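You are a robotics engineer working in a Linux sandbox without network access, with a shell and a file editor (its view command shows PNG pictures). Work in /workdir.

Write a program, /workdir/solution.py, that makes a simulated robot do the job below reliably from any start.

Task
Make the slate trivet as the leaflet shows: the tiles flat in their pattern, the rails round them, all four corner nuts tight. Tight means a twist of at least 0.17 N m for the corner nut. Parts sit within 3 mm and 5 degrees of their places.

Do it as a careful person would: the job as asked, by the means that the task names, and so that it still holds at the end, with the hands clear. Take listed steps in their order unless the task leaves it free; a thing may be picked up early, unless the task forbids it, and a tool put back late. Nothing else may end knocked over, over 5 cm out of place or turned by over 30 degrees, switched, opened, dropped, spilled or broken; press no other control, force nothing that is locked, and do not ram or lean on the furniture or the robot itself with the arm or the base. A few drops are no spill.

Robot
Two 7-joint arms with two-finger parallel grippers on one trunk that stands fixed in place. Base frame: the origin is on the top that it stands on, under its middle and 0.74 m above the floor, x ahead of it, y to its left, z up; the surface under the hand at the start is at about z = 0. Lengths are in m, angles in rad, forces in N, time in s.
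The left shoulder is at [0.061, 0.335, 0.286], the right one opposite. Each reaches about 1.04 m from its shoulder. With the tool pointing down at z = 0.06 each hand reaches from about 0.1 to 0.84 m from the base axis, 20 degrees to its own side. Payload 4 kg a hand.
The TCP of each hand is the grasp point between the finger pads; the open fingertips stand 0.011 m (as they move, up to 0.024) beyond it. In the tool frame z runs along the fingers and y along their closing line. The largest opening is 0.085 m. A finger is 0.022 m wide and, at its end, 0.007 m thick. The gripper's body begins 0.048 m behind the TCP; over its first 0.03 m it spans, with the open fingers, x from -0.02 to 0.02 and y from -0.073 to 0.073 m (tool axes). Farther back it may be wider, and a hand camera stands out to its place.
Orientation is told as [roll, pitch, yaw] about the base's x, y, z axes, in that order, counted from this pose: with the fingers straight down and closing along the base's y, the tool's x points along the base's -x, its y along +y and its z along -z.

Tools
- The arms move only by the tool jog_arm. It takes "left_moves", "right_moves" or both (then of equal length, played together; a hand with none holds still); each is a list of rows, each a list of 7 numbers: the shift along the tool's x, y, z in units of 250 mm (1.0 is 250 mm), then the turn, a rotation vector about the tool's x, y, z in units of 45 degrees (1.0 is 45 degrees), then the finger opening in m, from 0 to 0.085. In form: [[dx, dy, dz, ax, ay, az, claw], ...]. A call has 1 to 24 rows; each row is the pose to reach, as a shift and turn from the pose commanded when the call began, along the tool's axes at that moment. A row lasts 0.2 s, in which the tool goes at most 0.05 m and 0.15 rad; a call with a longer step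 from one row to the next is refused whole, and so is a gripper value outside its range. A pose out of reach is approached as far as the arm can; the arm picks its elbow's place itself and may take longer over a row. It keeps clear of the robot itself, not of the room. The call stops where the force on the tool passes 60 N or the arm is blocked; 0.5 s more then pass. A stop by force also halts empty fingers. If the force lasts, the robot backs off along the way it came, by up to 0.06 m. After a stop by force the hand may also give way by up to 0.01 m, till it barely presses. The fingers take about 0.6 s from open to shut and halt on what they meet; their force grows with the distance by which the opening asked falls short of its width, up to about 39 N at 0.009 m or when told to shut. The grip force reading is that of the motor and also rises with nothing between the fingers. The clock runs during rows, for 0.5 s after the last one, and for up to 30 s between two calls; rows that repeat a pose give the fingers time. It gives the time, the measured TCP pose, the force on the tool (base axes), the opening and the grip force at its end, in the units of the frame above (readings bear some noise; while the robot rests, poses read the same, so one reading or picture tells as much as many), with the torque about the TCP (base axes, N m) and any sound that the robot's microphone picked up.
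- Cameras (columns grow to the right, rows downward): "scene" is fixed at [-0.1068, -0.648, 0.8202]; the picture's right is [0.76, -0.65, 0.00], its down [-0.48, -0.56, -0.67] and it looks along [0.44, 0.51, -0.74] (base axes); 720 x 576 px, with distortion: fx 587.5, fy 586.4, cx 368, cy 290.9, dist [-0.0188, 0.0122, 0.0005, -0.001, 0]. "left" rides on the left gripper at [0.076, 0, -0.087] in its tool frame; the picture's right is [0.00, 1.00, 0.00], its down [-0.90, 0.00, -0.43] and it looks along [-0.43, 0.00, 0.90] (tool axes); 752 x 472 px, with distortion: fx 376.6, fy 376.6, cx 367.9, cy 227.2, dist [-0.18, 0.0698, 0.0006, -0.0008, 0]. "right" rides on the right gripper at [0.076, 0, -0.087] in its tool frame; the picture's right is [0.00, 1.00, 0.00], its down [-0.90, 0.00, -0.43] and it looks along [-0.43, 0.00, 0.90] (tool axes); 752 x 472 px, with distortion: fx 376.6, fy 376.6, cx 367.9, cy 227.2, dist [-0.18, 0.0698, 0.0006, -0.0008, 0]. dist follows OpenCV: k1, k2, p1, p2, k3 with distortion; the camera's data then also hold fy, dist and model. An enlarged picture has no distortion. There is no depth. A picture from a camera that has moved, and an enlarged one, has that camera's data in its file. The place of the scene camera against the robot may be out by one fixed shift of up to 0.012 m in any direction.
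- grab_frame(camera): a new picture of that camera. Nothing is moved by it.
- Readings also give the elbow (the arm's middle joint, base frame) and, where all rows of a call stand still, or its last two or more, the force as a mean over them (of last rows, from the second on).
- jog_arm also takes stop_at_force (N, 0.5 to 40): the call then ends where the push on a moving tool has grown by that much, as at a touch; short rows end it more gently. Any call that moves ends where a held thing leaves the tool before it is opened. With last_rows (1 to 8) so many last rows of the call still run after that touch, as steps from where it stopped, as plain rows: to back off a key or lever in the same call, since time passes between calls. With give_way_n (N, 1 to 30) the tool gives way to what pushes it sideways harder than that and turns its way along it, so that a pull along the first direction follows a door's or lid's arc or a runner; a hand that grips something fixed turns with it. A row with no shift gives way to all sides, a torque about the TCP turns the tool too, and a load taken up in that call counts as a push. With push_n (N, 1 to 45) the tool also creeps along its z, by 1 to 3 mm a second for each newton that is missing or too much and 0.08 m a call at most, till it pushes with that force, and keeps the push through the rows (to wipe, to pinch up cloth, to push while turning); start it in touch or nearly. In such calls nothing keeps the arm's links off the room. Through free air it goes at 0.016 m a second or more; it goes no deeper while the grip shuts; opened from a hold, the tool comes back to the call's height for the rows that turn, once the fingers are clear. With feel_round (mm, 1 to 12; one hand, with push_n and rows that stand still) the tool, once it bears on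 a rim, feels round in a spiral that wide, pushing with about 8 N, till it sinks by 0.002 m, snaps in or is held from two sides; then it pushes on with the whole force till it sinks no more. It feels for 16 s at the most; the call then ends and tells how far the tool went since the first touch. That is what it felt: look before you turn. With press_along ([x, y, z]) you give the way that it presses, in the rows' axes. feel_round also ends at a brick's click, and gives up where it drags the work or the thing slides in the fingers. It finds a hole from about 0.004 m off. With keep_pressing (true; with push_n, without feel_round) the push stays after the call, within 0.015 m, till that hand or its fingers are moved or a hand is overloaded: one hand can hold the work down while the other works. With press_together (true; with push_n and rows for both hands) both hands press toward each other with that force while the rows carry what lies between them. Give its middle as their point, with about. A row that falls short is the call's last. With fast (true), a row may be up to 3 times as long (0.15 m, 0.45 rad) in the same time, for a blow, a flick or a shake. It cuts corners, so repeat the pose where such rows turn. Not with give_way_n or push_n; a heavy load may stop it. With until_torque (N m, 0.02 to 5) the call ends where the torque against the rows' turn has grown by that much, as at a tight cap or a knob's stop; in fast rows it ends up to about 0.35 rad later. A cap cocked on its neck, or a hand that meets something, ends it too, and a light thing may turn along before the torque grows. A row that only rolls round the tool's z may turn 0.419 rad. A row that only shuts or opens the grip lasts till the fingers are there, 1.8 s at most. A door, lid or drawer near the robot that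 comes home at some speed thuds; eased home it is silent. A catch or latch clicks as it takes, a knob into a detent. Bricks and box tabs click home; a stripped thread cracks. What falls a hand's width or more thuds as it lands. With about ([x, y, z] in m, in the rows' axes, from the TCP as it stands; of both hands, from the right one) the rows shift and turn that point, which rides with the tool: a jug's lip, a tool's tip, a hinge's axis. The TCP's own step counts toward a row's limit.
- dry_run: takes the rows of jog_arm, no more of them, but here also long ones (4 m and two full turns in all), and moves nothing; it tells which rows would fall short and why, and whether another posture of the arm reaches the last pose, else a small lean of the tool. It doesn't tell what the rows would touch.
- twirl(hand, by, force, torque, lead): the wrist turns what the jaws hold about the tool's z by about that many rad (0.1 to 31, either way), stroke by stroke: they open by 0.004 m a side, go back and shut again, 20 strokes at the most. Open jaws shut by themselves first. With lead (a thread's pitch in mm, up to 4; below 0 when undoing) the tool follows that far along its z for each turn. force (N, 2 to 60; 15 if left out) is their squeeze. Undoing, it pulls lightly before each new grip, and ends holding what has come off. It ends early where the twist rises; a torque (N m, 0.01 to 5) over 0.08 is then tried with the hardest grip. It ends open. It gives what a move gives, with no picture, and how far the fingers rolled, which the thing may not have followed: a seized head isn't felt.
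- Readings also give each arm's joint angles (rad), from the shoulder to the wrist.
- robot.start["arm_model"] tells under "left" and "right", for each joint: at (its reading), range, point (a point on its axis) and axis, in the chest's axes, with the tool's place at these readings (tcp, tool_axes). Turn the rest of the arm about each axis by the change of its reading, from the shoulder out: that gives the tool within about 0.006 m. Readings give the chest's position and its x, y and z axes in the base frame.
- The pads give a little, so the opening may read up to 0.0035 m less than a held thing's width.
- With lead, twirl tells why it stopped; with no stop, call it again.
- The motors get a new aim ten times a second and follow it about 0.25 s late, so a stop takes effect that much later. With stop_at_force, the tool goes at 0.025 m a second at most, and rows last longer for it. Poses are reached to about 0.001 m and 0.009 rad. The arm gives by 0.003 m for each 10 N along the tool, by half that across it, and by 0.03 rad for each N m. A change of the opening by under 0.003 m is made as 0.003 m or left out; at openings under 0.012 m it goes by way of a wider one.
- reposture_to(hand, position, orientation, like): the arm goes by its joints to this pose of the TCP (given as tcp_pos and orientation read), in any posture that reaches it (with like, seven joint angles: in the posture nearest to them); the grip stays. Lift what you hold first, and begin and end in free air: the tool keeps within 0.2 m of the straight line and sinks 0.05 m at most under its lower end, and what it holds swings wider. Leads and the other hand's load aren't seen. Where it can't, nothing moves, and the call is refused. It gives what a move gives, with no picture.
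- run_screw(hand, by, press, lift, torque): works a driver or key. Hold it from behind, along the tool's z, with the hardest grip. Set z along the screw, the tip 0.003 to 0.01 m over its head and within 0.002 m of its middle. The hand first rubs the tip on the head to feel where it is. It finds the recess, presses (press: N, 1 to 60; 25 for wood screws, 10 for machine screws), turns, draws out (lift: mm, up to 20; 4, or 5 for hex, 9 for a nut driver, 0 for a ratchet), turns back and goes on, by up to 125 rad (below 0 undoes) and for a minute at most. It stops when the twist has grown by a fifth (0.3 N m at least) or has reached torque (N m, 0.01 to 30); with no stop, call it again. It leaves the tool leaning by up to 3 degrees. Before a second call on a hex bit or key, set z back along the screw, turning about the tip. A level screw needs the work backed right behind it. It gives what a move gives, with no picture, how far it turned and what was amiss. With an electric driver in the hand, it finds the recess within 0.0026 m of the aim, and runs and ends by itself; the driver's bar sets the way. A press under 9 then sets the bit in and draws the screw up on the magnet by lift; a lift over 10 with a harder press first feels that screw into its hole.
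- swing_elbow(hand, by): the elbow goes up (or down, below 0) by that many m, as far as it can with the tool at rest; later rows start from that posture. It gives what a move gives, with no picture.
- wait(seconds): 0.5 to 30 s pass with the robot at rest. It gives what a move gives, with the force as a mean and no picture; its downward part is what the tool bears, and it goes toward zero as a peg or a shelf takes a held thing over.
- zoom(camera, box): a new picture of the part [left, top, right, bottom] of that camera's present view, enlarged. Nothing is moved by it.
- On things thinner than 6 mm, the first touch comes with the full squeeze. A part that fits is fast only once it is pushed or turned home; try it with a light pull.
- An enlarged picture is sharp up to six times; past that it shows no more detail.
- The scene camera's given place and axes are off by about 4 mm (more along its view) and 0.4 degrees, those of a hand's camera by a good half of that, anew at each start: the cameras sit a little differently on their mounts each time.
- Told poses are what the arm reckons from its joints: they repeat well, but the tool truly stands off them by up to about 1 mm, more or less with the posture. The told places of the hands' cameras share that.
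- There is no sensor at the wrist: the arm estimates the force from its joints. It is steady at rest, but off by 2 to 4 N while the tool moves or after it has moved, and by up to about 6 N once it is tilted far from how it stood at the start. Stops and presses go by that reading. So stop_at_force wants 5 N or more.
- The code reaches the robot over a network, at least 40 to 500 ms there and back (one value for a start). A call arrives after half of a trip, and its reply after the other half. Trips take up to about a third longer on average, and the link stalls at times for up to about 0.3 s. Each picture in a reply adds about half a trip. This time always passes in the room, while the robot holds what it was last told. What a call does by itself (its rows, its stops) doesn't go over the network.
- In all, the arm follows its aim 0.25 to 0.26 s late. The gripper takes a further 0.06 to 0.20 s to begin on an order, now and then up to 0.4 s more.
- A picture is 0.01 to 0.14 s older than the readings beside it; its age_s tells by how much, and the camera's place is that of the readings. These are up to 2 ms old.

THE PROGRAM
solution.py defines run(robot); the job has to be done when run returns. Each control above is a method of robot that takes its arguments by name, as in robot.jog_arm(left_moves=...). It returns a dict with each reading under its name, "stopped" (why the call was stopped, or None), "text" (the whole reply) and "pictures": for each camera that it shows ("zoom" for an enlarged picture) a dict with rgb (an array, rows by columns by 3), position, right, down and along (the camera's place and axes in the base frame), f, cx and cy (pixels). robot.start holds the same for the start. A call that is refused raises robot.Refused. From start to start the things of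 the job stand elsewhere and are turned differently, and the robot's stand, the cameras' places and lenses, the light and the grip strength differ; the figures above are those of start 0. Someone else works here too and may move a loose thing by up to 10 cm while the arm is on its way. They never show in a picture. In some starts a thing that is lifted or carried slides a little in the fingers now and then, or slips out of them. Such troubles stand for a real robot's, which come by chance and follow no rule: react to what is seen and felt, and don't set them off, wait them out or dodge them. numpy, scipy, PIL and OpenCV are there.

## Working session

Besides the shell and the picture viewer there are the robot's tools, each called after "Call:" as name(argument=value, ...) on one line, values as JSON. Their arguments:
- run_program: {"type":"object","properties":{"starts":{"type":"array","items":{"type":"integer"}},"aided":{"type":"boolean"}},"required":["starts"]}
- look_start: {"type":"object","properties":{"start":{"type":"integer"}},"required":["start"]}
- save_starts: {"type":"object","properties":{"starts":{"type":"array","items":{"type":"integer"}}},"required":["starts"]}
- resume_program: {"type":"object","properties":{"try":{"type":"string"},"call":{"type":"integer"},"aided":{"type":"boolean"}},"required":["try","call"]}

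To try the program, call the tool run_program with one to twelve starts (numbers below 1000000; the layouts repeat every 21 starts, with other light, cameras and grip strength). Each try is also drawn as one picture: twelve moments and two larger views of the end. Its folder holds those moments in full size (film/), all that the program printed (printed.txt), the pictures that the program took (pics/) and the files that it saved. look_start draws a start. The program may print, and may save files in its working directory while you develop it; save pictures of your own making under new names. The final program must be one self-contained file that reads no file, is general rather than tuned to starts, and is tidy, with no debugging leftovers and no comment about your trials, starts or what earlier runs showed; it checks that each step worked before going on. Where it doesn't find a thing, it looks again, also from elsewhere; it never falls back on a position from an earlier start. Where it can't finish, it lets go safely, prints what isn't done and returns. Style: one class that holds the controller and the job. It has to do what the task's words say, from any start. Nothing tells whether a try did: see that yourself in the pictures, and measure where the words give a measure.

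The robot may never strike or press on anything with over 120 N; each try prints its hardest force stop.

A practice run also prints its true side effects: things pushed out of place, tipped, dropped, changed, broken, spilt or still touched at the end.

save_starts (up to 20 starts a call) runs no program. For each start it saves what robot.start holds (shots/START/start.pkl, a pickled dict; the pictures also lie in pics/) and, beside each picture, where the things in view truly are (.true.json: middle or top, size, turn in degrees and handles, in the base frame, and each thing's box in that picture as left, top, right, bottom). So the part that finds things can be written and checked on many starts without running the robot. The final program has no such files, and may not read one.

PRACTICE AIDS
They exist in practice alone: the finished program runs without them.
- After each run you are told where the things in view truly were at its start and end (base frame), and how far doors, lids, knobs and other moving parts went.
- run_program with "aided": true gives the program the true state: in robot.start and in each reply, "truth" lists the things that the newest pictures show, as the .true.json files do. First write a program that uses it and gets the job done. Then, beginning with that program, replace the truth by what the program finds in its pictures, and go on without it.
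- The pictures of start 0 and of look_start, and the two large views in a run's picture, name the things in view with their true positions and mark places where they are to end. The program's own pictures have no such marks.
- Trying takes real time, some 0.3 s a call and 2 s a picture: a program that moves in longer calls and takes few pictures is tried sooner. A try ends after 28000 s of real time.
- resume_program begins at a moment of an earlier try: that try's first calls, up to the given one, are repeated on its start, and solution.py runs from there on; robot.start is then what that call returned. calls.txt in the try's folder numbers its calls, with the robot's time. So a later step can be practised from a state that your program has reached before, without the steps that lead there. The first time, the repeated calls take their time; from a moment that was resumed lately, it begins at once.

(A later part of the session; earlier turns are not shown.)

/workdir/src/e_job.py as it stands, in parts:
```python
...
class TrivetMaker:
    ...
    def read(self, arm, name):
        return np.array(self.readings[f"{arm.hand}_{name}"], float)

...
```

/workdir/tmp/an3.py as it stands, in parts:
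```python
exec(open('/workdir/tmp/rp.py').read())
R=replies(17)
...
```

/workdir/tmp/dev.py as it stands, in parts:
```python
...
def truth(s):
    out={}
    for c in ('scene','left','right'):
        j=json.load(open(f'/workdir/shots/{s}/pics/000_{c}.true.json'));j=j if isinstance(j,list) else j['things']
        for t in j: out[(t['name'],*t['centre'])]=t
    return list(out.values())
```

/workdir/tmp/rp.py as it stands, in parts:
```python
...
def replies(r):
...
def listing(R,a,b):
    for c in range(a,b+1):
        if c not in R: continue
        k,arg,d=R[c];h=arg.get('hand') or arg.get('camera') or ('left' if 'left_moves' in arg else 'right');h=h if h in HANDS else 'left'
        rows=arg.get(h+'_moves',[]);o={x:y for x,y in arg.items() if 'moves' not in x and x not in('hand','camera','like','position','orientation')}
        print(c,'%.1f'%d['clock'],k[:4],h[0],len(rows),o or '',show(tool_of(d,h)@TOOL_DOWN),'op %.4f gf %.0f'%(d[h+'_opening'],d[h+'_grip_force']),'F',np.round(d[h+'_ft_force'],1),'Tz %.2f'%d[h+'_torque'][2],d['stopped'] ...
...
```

```bash
cd /workdir && cat tmp/devrun.py && echo ------- && cat tmp/rp.py && echo ------- && cat tmp/mock.py && echo ------ && cat tmp/dev.py && ls runs tmp | head -120
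```

```text
import pickle, os, json, time, traceback


class Dev(TrivetMaker):
    count = 0
    log = None

    def call(self, control, **arguments):
        self.count += 1
        reply = super().call(control, **arguments)
        slim = {k: v for k, v in reply.items() if k != "pictures"}
        slim["pictures"] = {c: {k: v for k, v in p.items() if k != "rgb"} for c, p in reply.get("pictures", {}).items()}
        with open("replies.pkl", "ab") as f:
            pickle.dump((self.count, control, arguments, slim), f)
        return reply

    def say(self, text):
        super().say(f"[{self.count}] {text}")

    def checkpoint(self):
        state = {k: v for k, v in vars(self).items() if k != "robot"}
        state["readings"] = {k: v for k, v in self.readings.items() if k not in ("pictures", "truth")}
        os.makedirs("state", exist_ok=True)
        pickle.dump(state, open(f"state/{self.count}.pkl", "wb"))

    def advance(self, seats):
        self.checkpoint()
        return super().advance(seats)


def run(robot):
    if "arm_model" in robot.start and robot.start["clock"] < 0.01:
        return Dev(robot).work()
    job = Dev.__new__(Dev)
    vars(job).update(pickle.load(open(open("/workdir/tmp/resume.txt").read().strip(), "rb")))
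    job.robot = robot
    job.readings.update(robot.start)
    job.find_room = job.prepare = lambda: None
    job.work()
-------
exec(open('/workdir/tmp/dev.py').read())
exec(compile(open('/workdir/src/e_job.py').read(),'e_job.py','exec'))
def rundir(r): return glob.glob(f'/workdir/runs/{int(r):03d}_*')[0]
def replies(r):
    out={};last={};f=open(rundir(r)+'/replies.pkl','rb')
    while True:
        try: c,k,a,d=pickle.load(f);last={**last,**d};out[c]=(k,a,last)
        except EOFError: break
    pics=[p for p in sorted(glob.glob(rundir(r)+'/pics/*.png'),key=lambda p:int(os.path.basename(p).split('_')[0])) if not os.path.basename(p).startswith('000')]
    grabs=[(c,cam) for c in out for cam in out[c][2]['pictures']]
    for (c,cam),p in zip(grabs[::-1],pics[::-1]): out[c][2]['pictures'][cam]['file']=p
    return out
def withpics(d):
    d=dict(d);d['pictures']={c:{**p,'rgb':np.array(Image.open(p['file']).convert('RGB'))} for c,p in d['pictures'].items()};return d
def listing(R,a,b):
    for c in range(a,b+1):
        if c not in R: continue
        k,arg,d=R[c];h=arg.get('hand') or arg.get('camera') or ('left' if 'left_moves' in arg else 'right');h=h if h in HANDS else 'left'
        rows=arg.get(h+'_moves',[]);o={x:y for x,y in arg.items() if 'moves' not in x and x not in('hand','camera','like','position','orientation')}
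        print(c,'%.1f'%d['clock'],k[:4],h[0],len(rows),o or '',show(tool_of(d,h)@TOOL_DOWN),'op %.4f gf %.0f'%(d[h+'_opening'],d[h+'_grip_force']),'F',np.round(d[h+'_ft_force'],1),'Tz %.2f'%d[h+'_torque'][2],d['stopped'] or '',[os.path.basename(p.get('file','')) for p in d['pictures'].values()] or '')
class Dev(TrivetMaker): pass
import __main__
__main__.Dev=Dev
class Replay:
    class Refused(Exception): pass
    class Diverged(BaseException): pass
    def __init__(s,R,count,strict=True): s.R=R;s.count=count;s.strict=strict
    def __getattr__(s,k):
        def f(**a):
            s.count+=1
            if s.count not in s.R or s.R[s.count][0]!=k: raise s.Diverged(s.count)
            return withpics(s.R[s.count][2])
        return f
def state(r,c,cls=None):
    cs=sorted(int(os.path.basename(p)[:-4]) for p in glob.glob(rundir(r)+'/state/*.pkl'));c=max(x for x in cs if x<=c)
    j=(cls or Dev).__new__(cls or Dev);vars(j).update(pickle.load(open(rundir(r)+f'/state/{c}.pkl','rb')));return j
def replay(r,c,R=None,cls=None):
    j=state(r,c,cls);j.robot=Replay(R or replies(r),j.count);return j
def step(j):
    seats=next(seats for seats in ([s for s in st if not s.done] for st in j.steps) if seats)
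    try: j.advance(seats)
    except RuntimeError as e: print('mishap',e)
    except Replay.Diverged as e: print('diverged at',e)
FITS=[]
_fit=fit
def fit(view,model,frame,slack,blockers=()):
    r=_fit(view,model,frame,slack,blockers);FITS.append((view,model,r,frame));return r
if __name__=='__main__' and len(sys.argv)==4 and sys.argv[0].endswith('rp.py'): listing(replies(sys.argv[1]),int(sys.argv[2]),int(sys.argv[3]))
-------
import sys
exec(open('/workdir/tmp/dev.py').read())
exec(compile(open('/workdir/src/e_job.py').read(),'e_job.py','exec'))
ROOM=pickle.load(open('/workdir/tmp/room.pkl','rb'))
class Fake:
    class Refused(Exception): pass
    def __init__(s,n):
        s.n=n;s.start=start(n);s.arms={h:make_arm(h,s.start) for h in HANDS};s.q={h:np.array(s.start[h+'_joint angles']) for h in HANDS}
        s.open={h:.085 for h in HANDS};s.held={h:None for h in HANDS};s.clock=0;s.board,s.leaflet,s.wall=ROOM[n];s.calls=0;s.pics=0;s.repost=0
        s.parts=[Item(name=tkind(t),frame=tpose(t)) for t in truth(n) if 'board' not in t['name']]
        rng=np.random.default_rng(n);hull=Delaunay([p.frame[:2,3] for p in s.parts]);s.job=None;s.minroom=(1,None);s.drags=0
        stand=stand_balls([a.shoulder for a in s.arms.values()])
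        for name in KINDS:
            need=sum(x.name==name for st in leaflet_steps() for x in st)-sum(p.name==name for p in s.parts)
            while need>0:
                f=pose(*rng.uniform((0,-.8),(.9,.8)),0,rng.uniform(0,6))
                if hull.find_simplex(f[:2,3])<0: continue
                o=[body(p.name,p.frame) for p in s.parts]+[placed(prism(BOARD.outline,-1,1),s.board),placed(LEAFLET,s.leaflet),placed(WALL,s.wall)]
                if gaps([body(name,f)],o)[0]>.02 and ball_gaps(np.r_[f[:3,3],.04][None],stand).min()>0: s.parts.append(Item(name=name,frame=f));need-=1
    def T(s,h): return kinematics(s.arms[h],s.q[h])[2]
    def reply(s,stopped=None):
        s.calls+=1;d={'clock':s.clock,'stopped':stopped,'pictures':{}}
        for h in HANDS:
            T=s.T(h);d[h+'_tcp_pos']=T[:3,3];d[h+'_orientation']=Rotation.from_matrix((T@TOOL_DOWN)[:3,:3]).as_euler('xyz');d[h+'_joint angles']=s.q[h];d[h+'_opening']=s.open[h];d[h+'_grip_force']=22 if s.held[h] else 0
        return d
    def watch(s,h):
        j=s.job
        if j is None or j.leaflet is None: return
        a=j.arms[HANDS.index(h)];b=j.other(a)
        r=j.clearance(arm_balls(a,s.q[h],j.cover(a)),arm_balls(b,s.q[b.hand],j.cover(b)))
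        if r<s.minroom[0]: s.minroom=(round(float(r),3),round(s.clock))
    def jog_arm(s,left_moves=None,right_moves=None,stop_at_force=None):
        h='left' if left_moves else 'right';rows=np.array(left_moves or right_moves);a=s.arms[h];T0=s.T(h);prev=np.eye(4);stopped=None
        if len(rows)>24: raise s.Refused('too many rows')
        for r in rows:
            F=screw(r[:6]*ROW_UNITS);d=unscrew(inverse(prev)@F);prev=F
            roll=np.abs(d[:5]).max()<1e-5
            if np.linalg.norm(d[:3])>.05 or np.linalg.norm(d[3:])>(.419 if roll else .15) or not 0<=r[6]<=.085: raise s.Refused(f'step {d} {r[6]}')
        for r in rows:
            before=s.T(h);G=T0@screw(r[:6]*ROW_UNITS)
            dt=.2 if not stop_at_force else max(.2,np.linalg.norm(G[:3,3]-before[:3,3])/.025)
            touch=None
            if not s.held[h] and abs(s.open[h]-DRAG_OPENING)<1e-3:
                low=np.vstack([f.corners for f in finger_solids(G,s.open[h])]);low=low[low[:,2]<low[:,2].min()+1e-4].mean(0)
                for p in s.parts:
                    if outside(body(p.name,p.frame),low)<1e-4: touch=p
                if touch and stop_at_force: G=raised(G,touch.frame[2,3]+KINDS[touch.name].shape.top-low[2]);stopped='touch'
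            q=follow(a,s.q[h],[G,G])[-1];lim=a.limits-JOINT_MARGINS*[[1],[-1]]
            if (q<lim[0]).any() or (q>lim[1]).any(): print('  LIMIT',h,q)
            s.q[h]=np.clip(q,*lim);s.clock+=dt;T=s.T(h);s.watch(h)
            if touch and not stop_at_force: touch.frame=pose(*(T[:2,3]-before[:2,3]))@touch.frame
            if s.held[h]:
                p,g=s.held[h];p.frame=T@g
                if r[6]>KINDS[p.name].width:
                    s.held[h]=None;on=outside(prism(BOARD.outline,-1,1),carry(inverse(s.board),p.frame[:3,3]))<0
                    z=(s.board[2,3]+(RAIL_HEIGHT if p.name=='nut' else 0)) if on else 0
                    if p.name=='nut' and on: z=max(z,p.z-(getattr(p,'turned',0))/TURN*.001) if hasattr(p,'z') else z+.006;p.z=z;p.turned=0
                    p.frame=levelled(p.frame,z);s.clock+=.3
                elif p.name=='nut' and hasattr(p,'z'): p.turned+=unscrew(inverse(before)@T)[5]
            elif r[6]==0:
                for p in s.parts:
                    if outside(prism(KINDS[p.name].shape.outline,-.01,.035),carry(inverse(p.frame),carry(T,(0,0,.02))))<0: s.held[h]=(p,inverse(T)@p.frame)
                s.clock+=.5
            s.open[h]=KINDS[s.held[h][0].name].width if s.held[h] else r[6]
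            if stopped: s.drags+=1;break
        s.clock+=.5+.35
        return s.reply(stopped)
    def reposture_to(s,hand,position,orientation,like):
        q0=s.q[hand];s.repost+=1
        for q in np.linspace(q0,like,15): s.q[hand]=q;s.watch(hand)
        s.clock+=np.abs(q0-like).max()/.33+1;return s.reply()
    def twirl(s,hand,**k): s.clock+=6;return s.reply('tight')
    def wait(s,seconds): s.clock+=seconds;return s.reply()
class Mock(TrivetMaker):
    verbose=False
    def say(self,t):
        if self.verbose or not(' laid' in str(t) or 'nut tight' in str(t)): super().say(t)
    def find_room(self):
        r=self.robot;r.job=self;self.board,self.leaflet,self.wall=r.board,r.leaflet,r.wall
        for arm in self.arms:
            view=self.view_of(r.start['pictures'][arm.hand],arm)
            arm.blank=Item(**{**vars(view),"frame":inverse(self.tool(arm))@view.frame,"blocked":0*view.blocked});block_fingers(arm.blank,np.eye(4),WIDE_OPEN)
        self.table_points+=list(carry(self.board,BOARD.body.corners)[:,:2])
    def look(self,arm):
        self.robot.clock+=.5;self.robot.pics+=1
        v=Item(**{**vars(arm.blank),'frame':self.tool(arm)@arm.blank.frame,'blocked':0*arm.blank.blocked,'trust':1});v.told=v.frame
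        block_balls(v,self.balls(self.other(arm)));block_fingers(v,self.tool(arm),self.read(arm,'opening'));return v
    def locate_board(self,*a,**k): self.board_in_doubt=False
    def check_load(self,*a): pass
    def spot(self,view,part,guesses=()):
        p=min((p for p in self.robot.parts if p.name==part.name),key=lambda p:apart(p,part))
        w=visible_edges(view,KINDS[p.name].shape,p.frame,self.clutter(part))[2]
        if w<.3: print('  poor view',part.name,w)
        part.frame=nearest_turn(p.name,p.frame,part.frame);return apart(p,part)<.005
    def nut_height(self,arm,seat):
        p=min((p for p in self.robot.parts if p.name=='nut'),key=lambda p:apart(p,Item(frame=self.board@seat.frame)))
        return p.frame[:3,3],p.frame[2,3]-self.board[2,3]-RAIL_HEIGHT
    def deliver(self,arm,seats):
        if arm.load.relay: self.say(f'relay {arm.load.name}')
        return super().deliver(arm,seats)
    def better_place(self,part):
        s=super().better_place(part);self.say(f'pre-drag {part.name} {part.frame[:2,3]} by {s}');return s
def mock(n,verbose=False):
    global find_parts,fit,misses,fit_together
    r=Fake(n)
    def find_parts(view,names,middle,radius,**k):
        out=[]
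        for p in r.parts:
            if p.name in names and p.frame[2,3]<.003 and np.abs(p.frame[:2,3]-middle).max()<radius and not any(h and h[0] is p for h in r.held.values()):
                if visible_edges(view,KINDS[p.name].shape,p.frame,[])[2]>.85 and unit(view.frame[:3,3]-p.frame[:3,3])[2]>.5: out.append(Item(name=p.name,frame=p.frame.copy()))
        return out
    def fit(view,model,frame,*a): return Item(share=1,frame=frame,good=np.zeros(1,bool),edges=np.zeros((1,14)))
    def misses(*a): return np.zeros(3)
    def fit_together(v,m,g,*a): return g,0
    j=Mock(r);j.verbose=verbose;t=time.process_time();j.work()
    print(f'== start {n}: clock {r.clock:.0f} cpu {time.process_time()-t:.0f} calls {r.calls} pics {r.pics} repost {r.repost} drags {r.drags} minroom {r.minroom}',flush=True)
    return j
if __name__=='__main__':
    v='-v' in sys.argv
    for n in [int(a) for a in sys.argv[1:] if a!='-v']: mock(n,v)
------
import sys,pickle,json,time,glob,os
from PIL import Image
for f in sorted(glob.glob('/workdir/src/[a-d]_*.py')): exec(compile(open(f).read(),f,'exec'))
np.set_printoptions(precision=4,suppress=True,linewidth=200)
_mv=make_view
def make_view(p,frame=None):
    v=_mv(p,frame);v.rgb=np.asarray(p['rgb'],np.float32);return v
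def ld(run,n): return pickle.load(open(f'/workdir/runs/{run}/{n}.pkl','rb'))
def tool_of(d,h):
    T=np.eye(4);T[:3,:3]=Rotation.from_euler('xyz',d[h+'_orientation']).as_matrix();T=T@TOOL_DOWN;T[:3,3]=d[h+'_tcp_pos'];return T
MOUNT0=np.eye(4);MOUNT0[:3,:3]=Rotation.from_matrix(np.array([[0,1,0],[-.9026,0,-.4305],[-.4305,0,.9026]]).T).as_matrix();MOUNT0[:3,3]=[.076,0,-.087]
def hview(p,mount=MOUNT0,h=None):
    h=h or p.get('hand','left');T=tool_of(p['state'],h);v=make_view(p,T@mount);block_fingers(v,T,p['state'][h+'_opening']);v.tool=T;return v
def draw(view,fits,k=2,crop=None):
    im=view.rgb.copy();im[view.blocked>0]=im[view.blocked>0]*.7+[0,0,70]
    im=cv2.resize(im.clip(0,255).astype(np.uint8),None,fx=k,fy=k,interpolation=cv2.INTER_CUBIC)
    for r in fits:
        if not hasattr(r,'edges'): continue
        for e,g,o in zip(r.edges,r.good,r.outline):
            a,b=(project(view,carry(r.frame,[e[:3]-e[3:6]*e[6]*.6,e[:3]+e[3:6]*e[6]*.6]))+.5)*k-.5
            cv2.line(im,tuple((a*16).round().astype(int)),tuple((b*16).round().astype(int)),((0,255,0) if o else (0,200,255)) if g else (255,0,0),1,cv2.LINE_AA,4)
    if crop is not None: im=im[crop[1]*k:crop[3]*k,crop[0]*k:crop[2]*k]
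    return im
def sheet(ims,cols,name='/workdir/tmp/a.png'):
    H=max(i.shape[0] for i in ims);W=max(i.shape[1] for i in ims)
    ims=[np.pad(i,((0,H-i.shape[0]),(0,W-i.shape[1]),(0,0))) for i in ims]
    while len(ims)%cols: ims.append(ims[0]*0)
    Image.fromarray(np.vstack([np.hstack(ims[i:i+cols]) for i in range(0,len(ims),cols)])).save(name)
def show(T): 
    s=unscrew(T);return '[%.1f %.1f %.1f | %.2f %.2f %.2f]'%(*(s[:3]*1000),*np.degrees(Rotation.from_matrix(T[:3,:3]).as_euler('xyz')))
def tpose(t):
    T=pose(*t['centre'][:2],t['foot_top_z'][0],np.radians(t['yaw']))
    if 'board' in t['name']: return raised(T,BOARD_HEIGHT)
    if 'beige' in t['name']: c=CORNER_MIDDLE-(CORNER_LEG-CORNER_CLIP)/2;return T@pose(c,c)
    return T
def tkind(t):
    w=t['name'].split();return t['name'] if 'rail' in t['name'] else 'nut' if 'nut' in w else w[0]+' '+w[-1]
def start(s): return pickle.load(open(f'/workdir/shots/{s}/start.pkl','rb'))
def truth(s):
    out={}
    for c in ('scene','left','right'):
        j=json.load(open(f'/workdir/shots/{s}/pics/000_{c}.true.json'));j=j if isinstance(j,list) else j['things']
        for t in j: out[(t['name'],*t['centre'])]=t
    return list(out.values())
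runs:
002_start1
003_start1
004_start1
005_start1
007_start1
008_start1
009_start1
010_start1
011_start1
012_start1
013_start1
014_start1
015_start1
016_start1
017_start1
018_start1
019_start1

tmp:
a.png
an1.py
an2.py
an3.py
b.png
ba.py
c.png
col.py
col2.py
dev.py
devrun.py
exp_q.py
f1.py
f2.py
f3.py
f4.py
f5.py
g1.py
geo.py
k1.py
k2.py
k3.py
lay.png
lay.py
leaf.pkl
leaf.py
leaf2.py
mast.py
mock.log
mock.py
mos.py
mount.py
mount1.pkl
obs.pkl
room.pkl
rp.py
sheet.py
sheet0.png
sheet1.png
src_old
t1.py
t2.py
t3.py
v1.py
v2.py
```

```bash
cd /workdir && cat runs/017_start1/printed.txt | head -100; ls runs/017_start1 runs/017_start1/state | head -120
```

```text
  100.3 s  [38] the fingers did not close on the long rail as they should
  103.7 s  [42] the long rail isn't where it was
  136.3 s  [63] long rail laid, 0.7 mm and 0.0 degrees off
  146.2 s  [68] the left hand has no clear way
  165.8 s  [82] long rail laid, 0.4 mm and 0.4 degrees off
  198.8 s  [110] orange tile laid, 0.5 mm and 0.5 degrees off
  225.0 s  [130] orange tile laid, 0.3 mm and 0.3 degrees off
  257.2 s  [153] green tile laid, 0.6 mm and 0.2 degrees off
  298.9 s  [186] green tile laid, 1.8 mm and 0.1 degrees off
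  326.5 s  [209] beige tile laid, 0.3 mm and 0.1 degrees off
  357.5 s  [229] beige tile laid, 0.5 mm and 0.5 degrees off
  384.2 s  [248] beige tile laid, 0.3 mm and 0.3 degrees off
  424.4 s  [278] beige tile laid, 0.1 mm and 0.1 degrees off
  459.5 s  [314] black tile laid, 1.0 mm and 0.2 degrees off
  527.2 s  [365] black tile laid, 1.1 mm and 0.6 degrees off
  562.9 s  [397] grey tile laid, 0.5 mm and 0.4 degrees off
  584.6 s  [417] grey tile laid, 0.6 mm and 0.5 degrees off
  597.1 s  [430] the short rail stopped 15 mm above its place
  608.8 s  [443] short rail laid, 0.7 mm and 0.3 degrees off
  623.1 s  [456] short rail laid, 0.2 mm and 0.1 degrees off
  637.5 s  [469] the nut stopped 8 mm above its place
  645.4 s  [479] the nut stopped 8 mm above its place
  652.3 s  [488] nut laid, 1.1 mm and 0.0 degrees off
  782.6 s  [512] the nut isn't tight yet (2.9 mm above the rail)
  847.9 s  [531] the nut isn't tight yet (3.2 mm above the rail)
  914.4 s  [552] the nut isn't tight yet (3.0 mm above the rail)
  981.7 s  [573] the nut isn't tight yet (3.0 mm above the rail)
 1048.4 s  [591] the nut isn't tight yet (3.1 mm above the rail)
 1122.0 s  [609] the nut isn't tight yet (5.2 mm above the rail)
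 1197.1 s  [629] the nut isn't tight yet (5.3 mm above the rail)
 1197.1 s  [629] giving up: too much has gone wrong with this step
 1199.3 s  [631] not done: nut, nut, nut, nut
runs/017_start1:
calls.txt
film
film.png
pics
printed.txt
replies.pkl
solution.py
state

runs/017_start1/state:
103.pkl
110.pkl
115.pkl
123.pkl
130.pkl
135.pkl
146.pkl
153.pkl
159.pkl
166.pkl
173.pkl
179.pkl
186.pkl
193.pkl
202.pkl
209.pkl
215.pkl
222.pkl
229.pkl
234.pkl
241.pkl
248.pkl
254.pkl
264.pkl
271.pkl
278.pkl
283.pkl
293.pkl
30.pkl
300.pkl
307.pkl
314.pkl
321.pkl
328.pkl
334.pkl
344.pkl
351.pkl
358.pkl
365.pkl
370.pkl
377.pkl
384.pkl
390.pkl
397.pkl
40.pkl
402.pkl
410.pkl
417.pkl
422.pkl
43.pkl
433.pkl
443.pkl
448.pkl
456.pkl
461.pkl
471.pkl
481.pkl
488.pkl
51.pkl
515.pkl
534.pkl
555.pkl
56.pkl
576.pkl
594.pkl
610.pkl
63.pkl
68.pkl
70.pkl
82.pkl
87.pkl
96.pkl
```

```bash
cd /workdir && cat tmp/exp_q.py; cat runs/019_start1/printed.txt | head -120; cat tmp/mock.log | head -80
```

```text
def run(robot):
    j = TrivetMaker(robot); arm = j.arms[0]
    j.move(arm, pose(0.38, 0.15, 0.16, 0.7) @ TOOL_DOWN)
    T0 = j.tool(arm); C = [np.eye(4)]; lines = []
    def go(tag, rows):
        j.jog(arm, [[*r, 0.085] for r in rows]); C[0] = C[0] @ screw(np.array(rows[-1], float))
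        e = unscrew(inverse(T0) @ j.tool(arm)) * 1000
        lines.append(f"{tag} {np.round(unscrew(C[0]) * 1000, 1)} {np.round(e, 1)} base {np.round((j.tool(arm) - T0)[:3, 3] * 1000, 1)}")
    np.set_printoptions(suppress=True, linewidth=200)
    for k in range(8): go("big", [[0.01, 0.01, 0, 0, 0, 0], [0.0003, 0, 0, 0, 0, 0]])
    for k in range(8): go("bigyaw", [[0, 0, 0, 0, 0, 0.1], [0, 0, 0, 0, 0, 0.003]])
    for k in range(20): go("diag", [[0.0002, 0.0001, 0, 0, 0, 0]])
    for k in range(10): go("zx", [[0.0002, 0, 0.01 * (-1) ** k, 0, 0, 0]])
    for k in range(10): go("1.5", [[0, 0.0025, 0, 0, 0, 0]])
    for k in range(8): go("zyaw", [[0, 0, 0.01 * (-1) ** k, 0, 0, 0.002]])
    for k in range(8): go("yawtilt", [[0, 0, 0, 0.002, 0, 0.1], [0, 0, 0, 0.002, 0, 0]])
    open("log.txt", "w").write("\n".join(lines))
  807.5 s  relay nut
  934.7 s  the trivet is finished
== start 0: clock 935 cpu 12 calls 353 pics 87 repost 8 drags 12 minroom (0.007, 305)
   83.8 s  the right hand has no clear way
  889.1 s  the trivet is finished
== start 2: clock 889 cpu 11 calls 339 pics 83 repost 5 drags 12 minroom (-0.006, 88)
  891.9 s  the trivet is finished
== start 3: clock 892 cpu 10 calls 336 pics 85 repost 4 drags 12 minroom (0.005, 134)
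  195.3 s  the right hand has no clear way
  398.6 s  relay black tile
  860.5 s  relay nut
  979.4 s  the trivet is finished
== start 4: clock 979 cpu 17 calls 373 pics 101 repost 12 drags 12 minroom (-0.007, 198)
  127.1 s  the right arm can't get out of the way
  128.1 s  the right arm can't get out of the way
  128.6 s  the right arm can't get out of the way
  129.1 s  the right arm can't get out of the way
  129.6 s  the right arm can't get out of the way
  130.1 s  the right arm can't get out of the way
  130.6 s  the right arm can't get out of the way
  131.1 s  the right arm can't get out of the way
  131.6 s  the right arm can't get out of the way
  131.6 s  giving up: too much has gone wrong with this step
  133.4 s  not done: orange tile, orange tile, green tile, green tile, beige tile, beige tile, beige tile, beige tile, black tile, black tile, grey tile, grey tile, short rail, short rail, nut, nut, nut, nut
== start 5: clock 133 cpu 3 calls 53 pics 22 repost 3 drags 0 minroom (0.031, 124)
  896.8 s  the trivet is finished
== start 6: clock 897 cpu 10 calls 338 pics 86 repost 5 drags 12 minroom (0.021, 130)
  126.2 s  pre-drag orange tile [-0.023 -0.105] by [ 0.    -0.032  0.   ]
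  126.2 s  no hand can get there
  129.7 s  pre-drag orange tile [-0.023 -0.105] by [ 0.    -0.032  0.   ]
  129.7 s  no hand can get there
  130.2 s  pre-drag orange tile [-0.023 -0.105] by [ 0.    -0.032  0.   ]
  130.2 s  no hand can get there
  130.7 s  pre-drag orange tile [-0.023 -0.105] by [ 0.    -0.032  0.   ]
  130.7 s  no hand can get there
  131.2 s  pre-drag orange tile [-0.023 -0.105] by [ 0.    -0.032  0.   ]
  131.2 s  no hand can get there
  131.7 s  pre-drag orange tile [-0.023 -0.105] by [ 0.    -0.032  0.   ]
  131.7 s  no hand can get there
  132.2 s  pre-drag orange tile [-0.023 -0.105] by [ 0.    -0.032  0.   ]
  132.2 s  no hand can get there
  132.7 s  pre-drag orange tile [-0.023 -0.105] by [ 0.    -0.032  0.   ]
  132.7 s  no hand can get there
  133.2 s  pre-drag orange tile [-0.023 -0.105] by [ 0.    -0.032  0.   ]
  133.2 s  no hand can get there
  133.2 s  giving up: too much has gone wrong with this step
  134.9 s  not done: orange tile, green tile, green tile, beige tile, beige tile, beige tile, beige tile, black tile, black tile, grey tile, grey tile, short rail, short rail, nut, nut, nut, nut
== start 7: clock 135 cpu 8 calls 60 pics 22 repost 5 drags 1 minroom (0.015, 92)
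  881.8 s  the trivet is finished
== start 8: clock 882 cpu 10 calls 336 pics 85 repost 5 drags 12 minroom (0.018, 84)
  895.7 s  the trivet is finished
== start 9: clock 896 cpu 10 calls 336 pics 87 repost 6 drags 12 minroom (0.021, 142)
  884.2 s  the trivet is finished
== start 10: clock 884 cpu 10 calls 337 pics 88 repost 6 drags 12 minroom (0.007, 292)
  349.6 s  no beige tile can be found
  428.4 s  pre-drag black tile [ 0.929 -0.26 ] by [-0.12  -0.048  0.   ]
  884.5 s  relay nut
 1001.7 s  the trivet is finished
== start 11: clock 1002 cpu 15 calls 376 pics 109 repost 12 drags 13 minroom (0.017, 201)
  822.3 s  relay nut
  950.5 s  the trivet is finished
== start 12: clock 951 cpu 13 calls 356 pics 90 repost 9 drags 12 minroom (0.006, 108)
  446.9 s  the left hand has no clear way
  447.9 s  the left hand has no clear way
  448.4 s  the left hand has no clear way
  448.9 s  the left hand has no clear way
  449.4 s  the left hand has no clear way
  449.9 s  the left hand has no clear way
  468.1 s  relay grey tile
  468.1 s  the left hand has no clear way
  469.9 s  relay grey tile
  469.9 s  the left hand has no clear way
  470.4 s  relay grey tile
  470.4 s  the left hand has no clear way
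  470.4 s  giving up: too much has gone wrong with this step
  470.9 s  relay grey tile
  470.9 s  the hands could not be cleared: the left hand has no clear way
  470.9 s  not done: grey tile, short rail, short rail, nut, nut, nut, nut
== start 13: clock 471 cpu 36 calls 217 pics 75 repost 8 drags 11 minroom (-0.002, 469)
   80.3 s  the left hand has no clear way
```

```bash
cd /workdir && cat runs/019_start1/log.txt; sed -n 81,140p tmp/mock.log
```

```text
big [0.3 0.  0.  0.  0.  0. ] [ 0.6 -0.2  0.1  2.   1.   2. ] base [-0.3 -0.5 -0.1]
big [0.6 0.  0.  0.  0.  0. ] [ 0.8 -0.6 -0.6  2.   1.   2. ] base [-0.2 -1.   0.6]
big [0.9 0.  0.  0.  0.  0. ] [ 0.8 -0.2  0.   2.   1.   2. ] base [-0.5 -0.7  0. ]
big [1.2 0.  0.  0.  0.  0. ] [ 1.  -0.1 -0.5  2.   1.   2. ] base [-0.7 -0.7  0.5]
big [1.5 0.  0.  0.  0.  0. ] [1.2 0.2 0.  2.  1.  2. ] base [-1.  -0.6  0. ]
big [1.8 0.  0.  0.  0.  0. ] [ 1.7 -0.1 -0.1  2.   1.   2. ] base [-1.2 -1.2  0.1]
big [2.1 0.  0.  0.  0.  0. ] [ 1.9 -0.5 -0.3  2.   1.   2. ] base [-1.1 -1.6  0.3]
big [2.4 0.  0.  0.  0.  0. ] [ 2.6 -0.3 -0.5  3.   2.   3. ] base [-1.8 -1.9  0.5]
bigyaw [2.4 0.  0.  0.  0.  3. ] [ 2.2 -0.5 -0.3  4.  -0.  -0. ] base [-1.3 -1.8  0.3]
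bigyaw [2.4 0.  0.  0.  0.  6. ] [ 2.5 -0.5 -0.4  4.  -0.   3. ] base [-1.6 -2.   0.4]
bigyaw [2.4 0.  0.  0.  0.  9. ] [ 2.4 -0.5 -0.2  4.  -0.  11. ] base [-1.5 -1.9  0.2]
bigyaw [ 2.4  0.   0.   0.   0.  12. ] [ 3.1 -0.3 -0.2  4.  -0.   7. ] base [-2.2 -2.2  0.2]
bigyaw [ 2.4  0.   0.   0.   0.  15. ] [ 2.4 -0.3 -0.2  4.  -2.  16. ] base [-1.6 -1.8  0.2]
bigyaw [ 2.4  0.   0.   0.   0.  18. ] [ 2.3 -0.3 -0.1  4.  -2.  14. ] base [-1.6 -1.7  0.1]
bigyaw [ 2.4  0.   0.   0.   0.  21. ] [ 2.3 -0.3 -0.1  4.  -2.  19. ] base [-1.6 -1.7  0.1]
bigyaw [ 2.4  0.   0.   0.   0.  24. ] [ 2.5 -0.3 -0.1  4.  -2.  23. ] base [-1.7 -1.8  0.1]
diag [ 2.6  0.1  0.   0.   0.  24. ] [ 2.4 -0.3 -0.2  4.  -2.  23. ] base [-1.6 -1.8  0.2]
diag [ 2.8  0.2  0.   0.   0.  24. ] [ 2.5 -0.3 -0.2  4.  -2.  23. ] base [-1.7 -1.8  0.2]
diag [ 3.   0.3  0.   0.   0.  24. ] [ 3.3 -0.1 -0.2  4.  -2.  25. ] base [-2.5 -2.2  0.2]
diag [ 3.2  0.4  0.   0.   0.  24. ] [ 3.3 -0.1 -0.3  4.  -2.  23. ] base [-2.5 -2.2  0.3]
diag [ 3.4  0.5  0.   0.   0.  24. ] [ 3.3 -0.1 -0.2  4.  -2.  23. ] base [-2.5 -2.2  0.2]
diag [ 3.6  0.6  0.   0.   0.  24. ] [ 3.3 -0.1 -0.2  4.  -2.  23. ] base [-2.5 -2.2  0.2]
diag [ 3.8  0.7  0.   0.   0.  24. ] [ 3.3 -0.1 -0.2  4.  -2.  23. ] base [-2.5 -2.2  0.2]
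diag [ 4.   0.8  0.   0.   0.  24. ] [ 4.4  0.3 -0.3  4.  -2.  25. ] base [-3.5 -2.6  0.3]
diag [ 4.2  0.9  0.   0.   0.  24. ] [ 4.2  0.3 -0.4  4.  -2.  23. ] base [-3.4 -2.5  0.4]
diag [ 4.4  1.   0.   0.   0.  24. ] [ 4.3  0.3 -0.3  4.  -2.  23. ] base [-3.5 -2.5  0.3]
diag [ 4.6  1.2  0.   0.   0.  24. ] [ 4.3  0.3 -0.3  4.  -2.  23. ] base [-3.5 -2.5  0.3]
diag [ 4.8  1.3  0.   0.   0.  24. ] [ 4.3  0.3 -0.3  4.  -2.  23. ] base [-3.5 -2.5  0.3]
diag [ 5.   1.4  0.   0.   0.  24. ] [ 5.4  0.5 -0.1  4.  -2.  25. ] base [-4.4 -3.1  0.1]
diag [ 5.2  1.5  0.   0.   0.  24. ] [ 5.3  0.4 -0.1  4.  -2.  23. ] base [-4.3 -3.1  0.1]
diag [ 5.4  1.6  0.   0.   0.  24. ] [ 5.3  0.5 -0.1  4.  -2.  23. ] base [-4.4 -3.   0.1]
diag [ 5.6  1.7  0.   0.   0.  24. ] [ 5.   1.3  0.   4.  -2.  23. ] base [-4.7 -2.2  0. ]
diag [ 5.8  1.8  0.   0.   0.  24. ] [ 6.2  1.8 -0.2  4.  -2.  25. ] base [-5.9 -2.6  0.2]
diag [ 6.   1.9  0.   0.   0.  24. ] [ 6.1  1.7 -0.2  4.  -2.  23. ] base [-5.8 -2.6  0.2]
diag [ 6.2  2.   0.   0.   0.  24. ] [ 6.1  1.7 -0.2  4.  -2.  23. ] base [-5.8 -2.6  0.2]
diag [ 6.4  2.1  0.   0.   0.  24. ] [ 6.1  1.7 -0.2  4.  -2.  23. ] base [-5.8 -2.6  0.2]
zx [ 6.6  2.1 10.   0.   0.  24. ] [ 7.   1.9  9.5  4.  -2.  25. ] base [-6.6 -3.  -9.5]
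zx [ 6.8  2.1  0.   0.   0.  24. ] [ 7.1  1.9 -0.6  6.  -2.  23. ] base [-6.7 -3.1  0.6]
zx [ 7.   2.1 10.   0.   0.  24. ] [ 7.   1.8 10.5  2.  -2.1 25. ] base [ -6.6  -3.1 -10.5]
zx [ 7.2  2.1  0.   0.   0.  24. ] [ 7.2  1.7 -0.4  6.  -2.  23. ] base [-6.6 -3.3  0.4]
zx [ 7.4  2.1 10.   0.   0.  24. ] [ 8.1  1.8 10.1  4.  -2.  25. ] base [ -7.4  -3.8 -10.1]
zx [ 7.6  2.1  0.   0.   0.  24. ] [ 8.2  1.8 -0.7  6.  -2.  23. ] base [-7.4 -3.9  0.7]
zx [ 7.8  2.1 10.   0.   0.  24. ] [ 7.8  1.8  9.8  4.  -2.  23. ] base [-7.2 -3.6 -9.8]
zx [ 8.   2.1  0.   0.   0.  24. ] [ 8.4  2.  -0.3  6.  -2.  23. ] base [-7.7 -3.9  0.3]
zx [ 8.2  2.1 10.   0.   0.  24. ] [ 8.   1.5  9.9  4.  -2.  23. ] base [-7.1 -4.  -9.9]
zx [ 8.4  2.1  0.   0.   0.  24. ] [ 8.5  1.5 -0.4  6.  -2.  25. ] base [-7.5 -4.3  0.4]
1.5 [ 8.3  4.6  0.   0.   0.  24. ] [ 8.8  4.  -0.1  4.  -2.  23. ] base [-9.3 -2.6  0.1]
1.5 [ 8.2  7.1  0.   0.   0.  24. ] [ 8.3  6.1 -0.2  4.  -2.  23. ] base [-10.3  -0.7   0.2]
1.5 [ 8.2  9.6  0.   0.   0.  24. ] [ 7.9  8.8 -0.   6.  -2.  23. ] base [-11.7   1.7   0.1]
1.5 [ 8.1 12.1  0.   0.   0.  24. ] [ 8.1 11.5 -0.1  6.  -2.  23. ] base [-13.6   3.6   0.2]
1.5 [ 8.1 14.6  0.   0.   0.  24. ] [ 8.5 14.1 -0.3  4.  -2.  23. ] base [-15.6   5.3   0.4]
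1.5 [ 8.  17.1  0.   0.   0.  24. ] [ 7.9 16.5 -0.1  4.  -2.  23. ] base [-16.7   7.5   0.2]
1.5 [ 7.9 19.6  0.   0.   0.  24. ] [ 8.  19.4 -0.1  4.  -2.  25. ] base [-18.6   9.7   0.2]
1.5 [ 7.9 22.1  0.   0.   0.  24. ] [ 8.4 21.4  0.   4.  -2.  23. ] base [-20.2  10.9   0.1]
1.5 [ 7.8 24.6  0.   0.   0.  24. ] [ 7.8 24.   0.   4.  -2.  25. ] base [-21.4  13.3   0.1]
1.5 [ 7.8 27.1  0.   0.   0.  24. ] [ 7.6 26.7  0.3  4.  -2.  23. ] base [-23.   15.5  -0.2]
zyaw [ 7.8 27.1 10.   0.   0.  26. ] [ 8.1 26.4  9.7  4.  -2.  23. ] base [-23.3  15.   -9.6]
zyaw [ 7.8 27.1  0.   0.   0.  28. ] [ 7.8 27.   0.1  6.  -2.  25. ] base [-23.4  15.6   0. ]
zyaw [ 7.8 27.1 10.   0.   0.  30. ] [ 8.3 26.9 10.1  3.9 -0.1 32. ] base [-23.7  15.3 -10. ]
zyaw [ 7.8 27.1  0.   0.   0.  32. ] [ 7.5 27.1 -0.1  4.  -2.1 32. ] base [-23.2  15.9   0.2]
zyaw [ 7.8 27.1 10.   0.   0.  34. ] [ 7.7 26.6  9.4  3.9 -0.1 32. ] base [-23.1  15.4  -9.3]
zyaw [ 7.8 27.1  0.   0.   0.  36. ] [ 7.8 27.5 -0.3  4.  -2.1 32. ] base [-23.7  16.    0.4]
zyaw [ 7.8 27.1 10.   0.   0.  38. ] [ 7.9 26.6 10.2  3.9 -0.1 32. ] base [-23.2  15.3 -10.1]
zyaw [ 7.8 27.1  0.   0.   0.  40. ] [ 7.9 27.2 -0.9  4.  -2.1 40. ] base [-23.6  15.7   1. ]
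yawtilt [ 7.8 27.1  0.   2.   0.  40. ] [ 8.1 26.9 -0.5  3.9 -1.1 37. ] base [-23.5  15.4   0.6]
yawtilt [ 7.8 27.1  0.   4.   0.1 40. ] [ 7.6 26.8 -0.5  3.9 -0.1 44. ] base [-23.1  15.6   0.6]
yawtilt [ 7.8 27.1  0.   6.   0.1 40. ] [ 8.  26.6 -0.6  8.9  0.  38. ] base [-23.2  15.2   0.7]
yawtilt [ 7.8 27.1  0.   8.   0.2 40. ] [ 7.9 26.8 -0.5  8.9  0.  38. ] base [-23.3  15.4   0.6]
yawtilt [ 7.8 27.1  0.  10.   0.2 40. ] [ 7.7 27.2 -0.3  8.9  0.  41. ] base [-23.4  15.9   0.4]
yawtilt [ 7.8 27.1  0.  12.   0.2 40. ] [ 7.7 27.2 -0.4 15.9 -0.8 40. ] base [-23.4  15.8   0.5]
yawtilt [ 7.8 27.1  0.  14.   0.3 40. ] [ 7.8 26.8 -0.4 17.9  0.2 40. ] base [-23.2  15.5   0.5]
yawtilt [ 7.8 27.1  0.  16.   0.3 40. ] [ 7.7 26.7 -0.3 17.9  0.2 39. ] base [-23.1  15.5   0.4]  893.0 s  the trivet is finished
== start 14: clock 893 cpu 12 calls 346 pics 86 repost 8 drags 12 minroom (-0.0, 84)
  174.8 s  pre-drag green tile [ 0.147 -0.324] by [0.016 0.088 0.   ]
  243.3 s  the right hand has no clear way
  282.3 s  relay beige tile
  319.4 s  pre-drag beige tile [0.0918 0.0152] by [0.064 0.    0.   ]
  319.4 s  no hand can get there
  320.4 s  pre-drag beige tile [0.0918 0.0152] by [0.064 0.    0.   ]
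  320.4 s  no hand can get there
  320.9 s  pre-drag beige tile [0.0918 0.0152] by [0.064 0.    0.   ]
  320.9 s  no hand can get there
  321.4 s  pre-drag beige tile [0.0918 0.0152] by [0.064 0.    0.   ]
  321.4 s  no hand can get there
  321.9 s  pre-drag beige tile [0.0918 0.0152] by [0.064 0.    0.   ]
  321.9 s  no hand can get there
  322.4 s  pre-drag beige tile [0.0918 0.0152] by [0.064 0.    0.   ]
  322.4 s  no hand can get there
  322.9 s  pre-drag beige tile [0.0918 0.0152] by [0.064 0.    0.   ]
  322.9 s  no hand can get there
  323.4 s  pre-drag beige tile [0.0918 0.0152] by [0.064 0.    0.   ]
  323.4 s  no hand can get there
  323.9 s  pre-drag beige tile [0.0918 0.0152] by [0.064 0.    0.   ]
  323.9 s  no hand can get there
  323.9 s  giving up: too much has gone wrong with this step
  325.7 s  not done: beige tile, black tile, black tile, grey tile, grey tile, short rail, short rail, nut, nut, nut, nut
== start 15: clock 326 cpu 13 calls 159 pics 53 repost 3 drags 8 minroom (0.005, 185)
  919.5 s  the trivet is finished
== start 16: clock 920 cpu 11 calls 347 pics 87 repost 9 drags 12 minroom (0.02, 209)
  879.5 s  the trivet is finished
== start 17: clock 880 cpu 11 calls 334 pics 87 repost 5 drags 12 minroom (-0.003, 865)
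  376.5 s  relay grey tile
  455.8 s  relay short rail
  909.7 s  the trivet is finished
== start 18: clock 910 cpu 13 calls 349 pics 89 repost 6 drags 12 minroom (0.017, 72)
  876.8 s  the trivet is finished
== start 19: clock 877 cpu 10 calls 332 pics 87 repost 4 drags 12 minroom (-0.0, 391)
```

```bash
cd /workdir && python - <<'P'
exec(open('/workdir/tmp/rp.py').read())
print([t for t in truth(1) if 'board' in t['name']])
R=replies(17)
listing(R,481,515)
P
```

```text
[{'name': 'trivet board', 'centre': [0.445, -0.001, 0.025], 'size': [0.276, 0.192, 0.049], 'yaw': -93.0, 'tilt': 0, 'foot_top_z': [0.0, 0.049], 'box': [452, -28, 774, 204]}]
481 647.2 jog_ l 1  [370.0 128.3 87.3 | -0.11 0.29 -164.73] op 0.0232 gf 21 F [ 2.8  0.1 -1.2] Tz -0.10  
482 648.0 jog_ l 1  [368.7 128.8 88.5 | -0.11 0.29 -164.73] op 0.0232 gf 21 F [ 3.3  0.6 -0.2] Tz -0.03  
483 648.0 grab l 0  [368.7 128.8 88.5 | -0.11 0.29 -164.73] op 0.0232 gf 21 F [ 3.3  0.6 -0.2] Tz -0.03  ['529_left.png']
484 649.0 jog_ l 1  [368.2 127.9 78.4 | 0.29 0.40 -164.67] op 0.0232 gf 22 F [ 2.5  1.6 -0.9] Tz 0.00  
485 650.4 jog_ l 3 {'stop_at_force': 6} [367.8 128.2 67.6 | 0.29 0.29 -164.73] op 0.0232 gf 22 F [1.7 2.7 0.4] Tz 0.01 stopped in row 3 (left hand): the force on the tool changed by as much as was asked; the commanded pose now lies on the row's line, as far along as the tool got 
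486 651.3 jog_ l 1  [369.1 127.7 67.7 | 0.29 0.29 -164.73] op 0.0304 gf 0 F [ 1.1  2.5 -1.1] Tz 0.11  
487 652.3 jog_ l 2  [368.5 128.2 138.1 | 0.52 0.40 -164.73] op 0.0304 gf 0 F [0.8 3.5 1.3] Tz 0.10  
488 652.3 grab l 0  [368.5 128.2 138.1 | 0.52 0.40 -164.73] op 0.0304 gf 0 F [0.8 3.5 1.3] Tz 0.10  ['534_left.png']
489 654.7 jog_ l 8  [369.4 128.7 103.1 | -0.29 0.00 -109.89] op 0.0352 gf 0 F [-1.   1.   0.7] Tz 0.12  
490 654.7 grab l 0  [369.4 128.7 103.1 | -0.29 0.00 -109.89] op 0.0352 gf 0 F [-1.   1.   0.7] Tz 0.12  ['536_left.png']
491 655.7 jog_ l 1  [367.3 129.2 85.2 | -0.29 0.00 -110.01] op 0.0352 gf 0 F [-0.3  1.2  0.7] Tz 0.05  
492 657.2 jog_ l 5 {'stop_at_force': 8} [368.8 129.3 63.9 | 0.17 0.11 -110.12] op 0.0352 gf 0 F [1.  3.1 1.6] Tz -0.21  
493 658.0 jog_ l 1  [368.0 128.9 64.4 | 0.00 -0.29 -110.12] op 0.0352 gf 0 F [0.  2.9 1.2] Tz -0.13  
494 662.0 jog_ l 12  [368.4 128.5 63.5 | -0.17 0.00 21.08] op 0.0227 gf 22 F [1.2 2.6 1.3] Tz -0.09  
495 670.1 jog_ l 24  [368.1 128.4 63.7 | -0.29 0.00 20.51] op 0.0232 gf 21 F [0.2 3.6 0.7] Tz -0.03  
496 677.9 jog_ l 24  [367.8 128.5 63.8 | -0.23 -0.11 20.80] op 0.0232 gf 22 F [-0.2  1.9  1. ] Tz -0.11  
497 686.1 jog_ l 24  [368.0 128.6 63.6 | -0.29 0.00 20.80] op 0.0227 gf 22 F [-0.2  0.5  0.3] Tz 0.05  
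498 694.0 jog_ l 24  [367.9 128.5 62.9 | -0.17 0.00 21.03] op 0.0232 gf 22 F [-0.2  1.9  0.1] Tz 0.05  
499 702.0 jog_ l 24  [367.4 128.4 63.1 | -0.17 0.23 20.40] op 0.0232 gf 22 F [-2.6 -1.   1.9] Tz 0.05  
500 710.2 jog_ l 24  [367.4 128.4 63.4 | -0.23 -0.11 20.80] op 0.0232 gf 22 F [-1.6  0.4  0.7] Tz -0.03  
501 718.2 jog_ l 24  [367.7 128.5 63.1 | -0.11 0.00 20.80] op 0.0232 gf 22 F [0.1 2.9 0.3] Tz 0.11  
502 726.2 jog_ l 24  [367.3 128.1 63.9 | -0.11 -0.11 20.80] op 0.0232 gf 22 F [-3.2  0.1  4.2] Tz 0.05  
503 734.3 jog_ l 24  [368.4 128.7 64.1 | -0.29 -0.11 20.80] op 0.0248 gf 22 F [-1.2  4.   3.7] Tz 0.11  
504 742.3 jog_ l 24  [368.6 128.7 64.3 | -0.17 -0.17 21.08] op 0.0248 gf 22 F [-1.4  3.1  4.3] Tz 0.00  
505 750.3 jog_ l 24  [368.3 128.6 64.6 | -0.34 -0.06 20.91] op 0.0248 gf 22 F [-1.6  2.6  4.3] Tz -0.02  
506 758.3 jog_ l 24  [368.6 128.8 64.5 | -0.23 0.00 20.91] op 0.0248 gf 22 F [-2.2  2.9  2.2] Tz 0.10  
507 766.4 jog_ l 24  [368.4 128.8 64.5 | -0.40 0.00 20.68] op 0.0248 gf 21 F [-2.8  2.8  2.5] Tz 0.15  
508 769.3 jog_ l 11  [368.2 128.8 63.2 | 0.29 0.11 135.50] op 0.0352 gf 0 F [0.5 2.8 0.2] Tz 0.00  
509 780.8 twir l 0 {'by': 3.0, 'torque': 0.22, 'force': 40, 'lead': 1.0} [367.8 128.4 63.3 | 0.17 0.00 131.72] op 0.0355 gf 0 F [ 0.7  1.1 -1. ] Tz 0.12 the twist at the wrist rose to the torque asked for 
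510 781.6 jog_ l 1  [367.8 128.4 63.2 | 0.17 0.00 131.72] op 0.0355 gf 0 F [ 0.7  1.1 -1. ] Tz 0.12  
511 782.6 jog_ l 2  [368.1 128.3 103.7 | 0.17 0.00 131.72] op 0.0355 gf 0 F [ 0.1  0.7 -1. ] Tz -0.01  
512 782.6 grab l 0  [368.1 128.3 103.7 | 0.17 0.00 131.72] op 0.0355 gf 0 F [ 0.1  0.7 -1. ] Tz -0.01  ['561_left.png']
513 783.8 wait r 0 {'seconds': 0.5} [83.9 -663.4 205.5 | -0.11 0.00 -165.47] op 0.0141 gf 0 F [-0.6 -1.3 -0.6] Tz 0.00  
514 784.6 jog_ l 1  [367.9 128.4 139.9 | 0.11 0.11 131.72] op 0.0355 gf 0 F [ 2.3  0.3 -1.5] Tz -0.04  
515 787.0 repo l 0  [373.5 204.1 161.5 | 0.00 0.00 131.61] op 0.0355 gf 0 F [ 0.1  1.5 -2.3] Tz -0.09  
```

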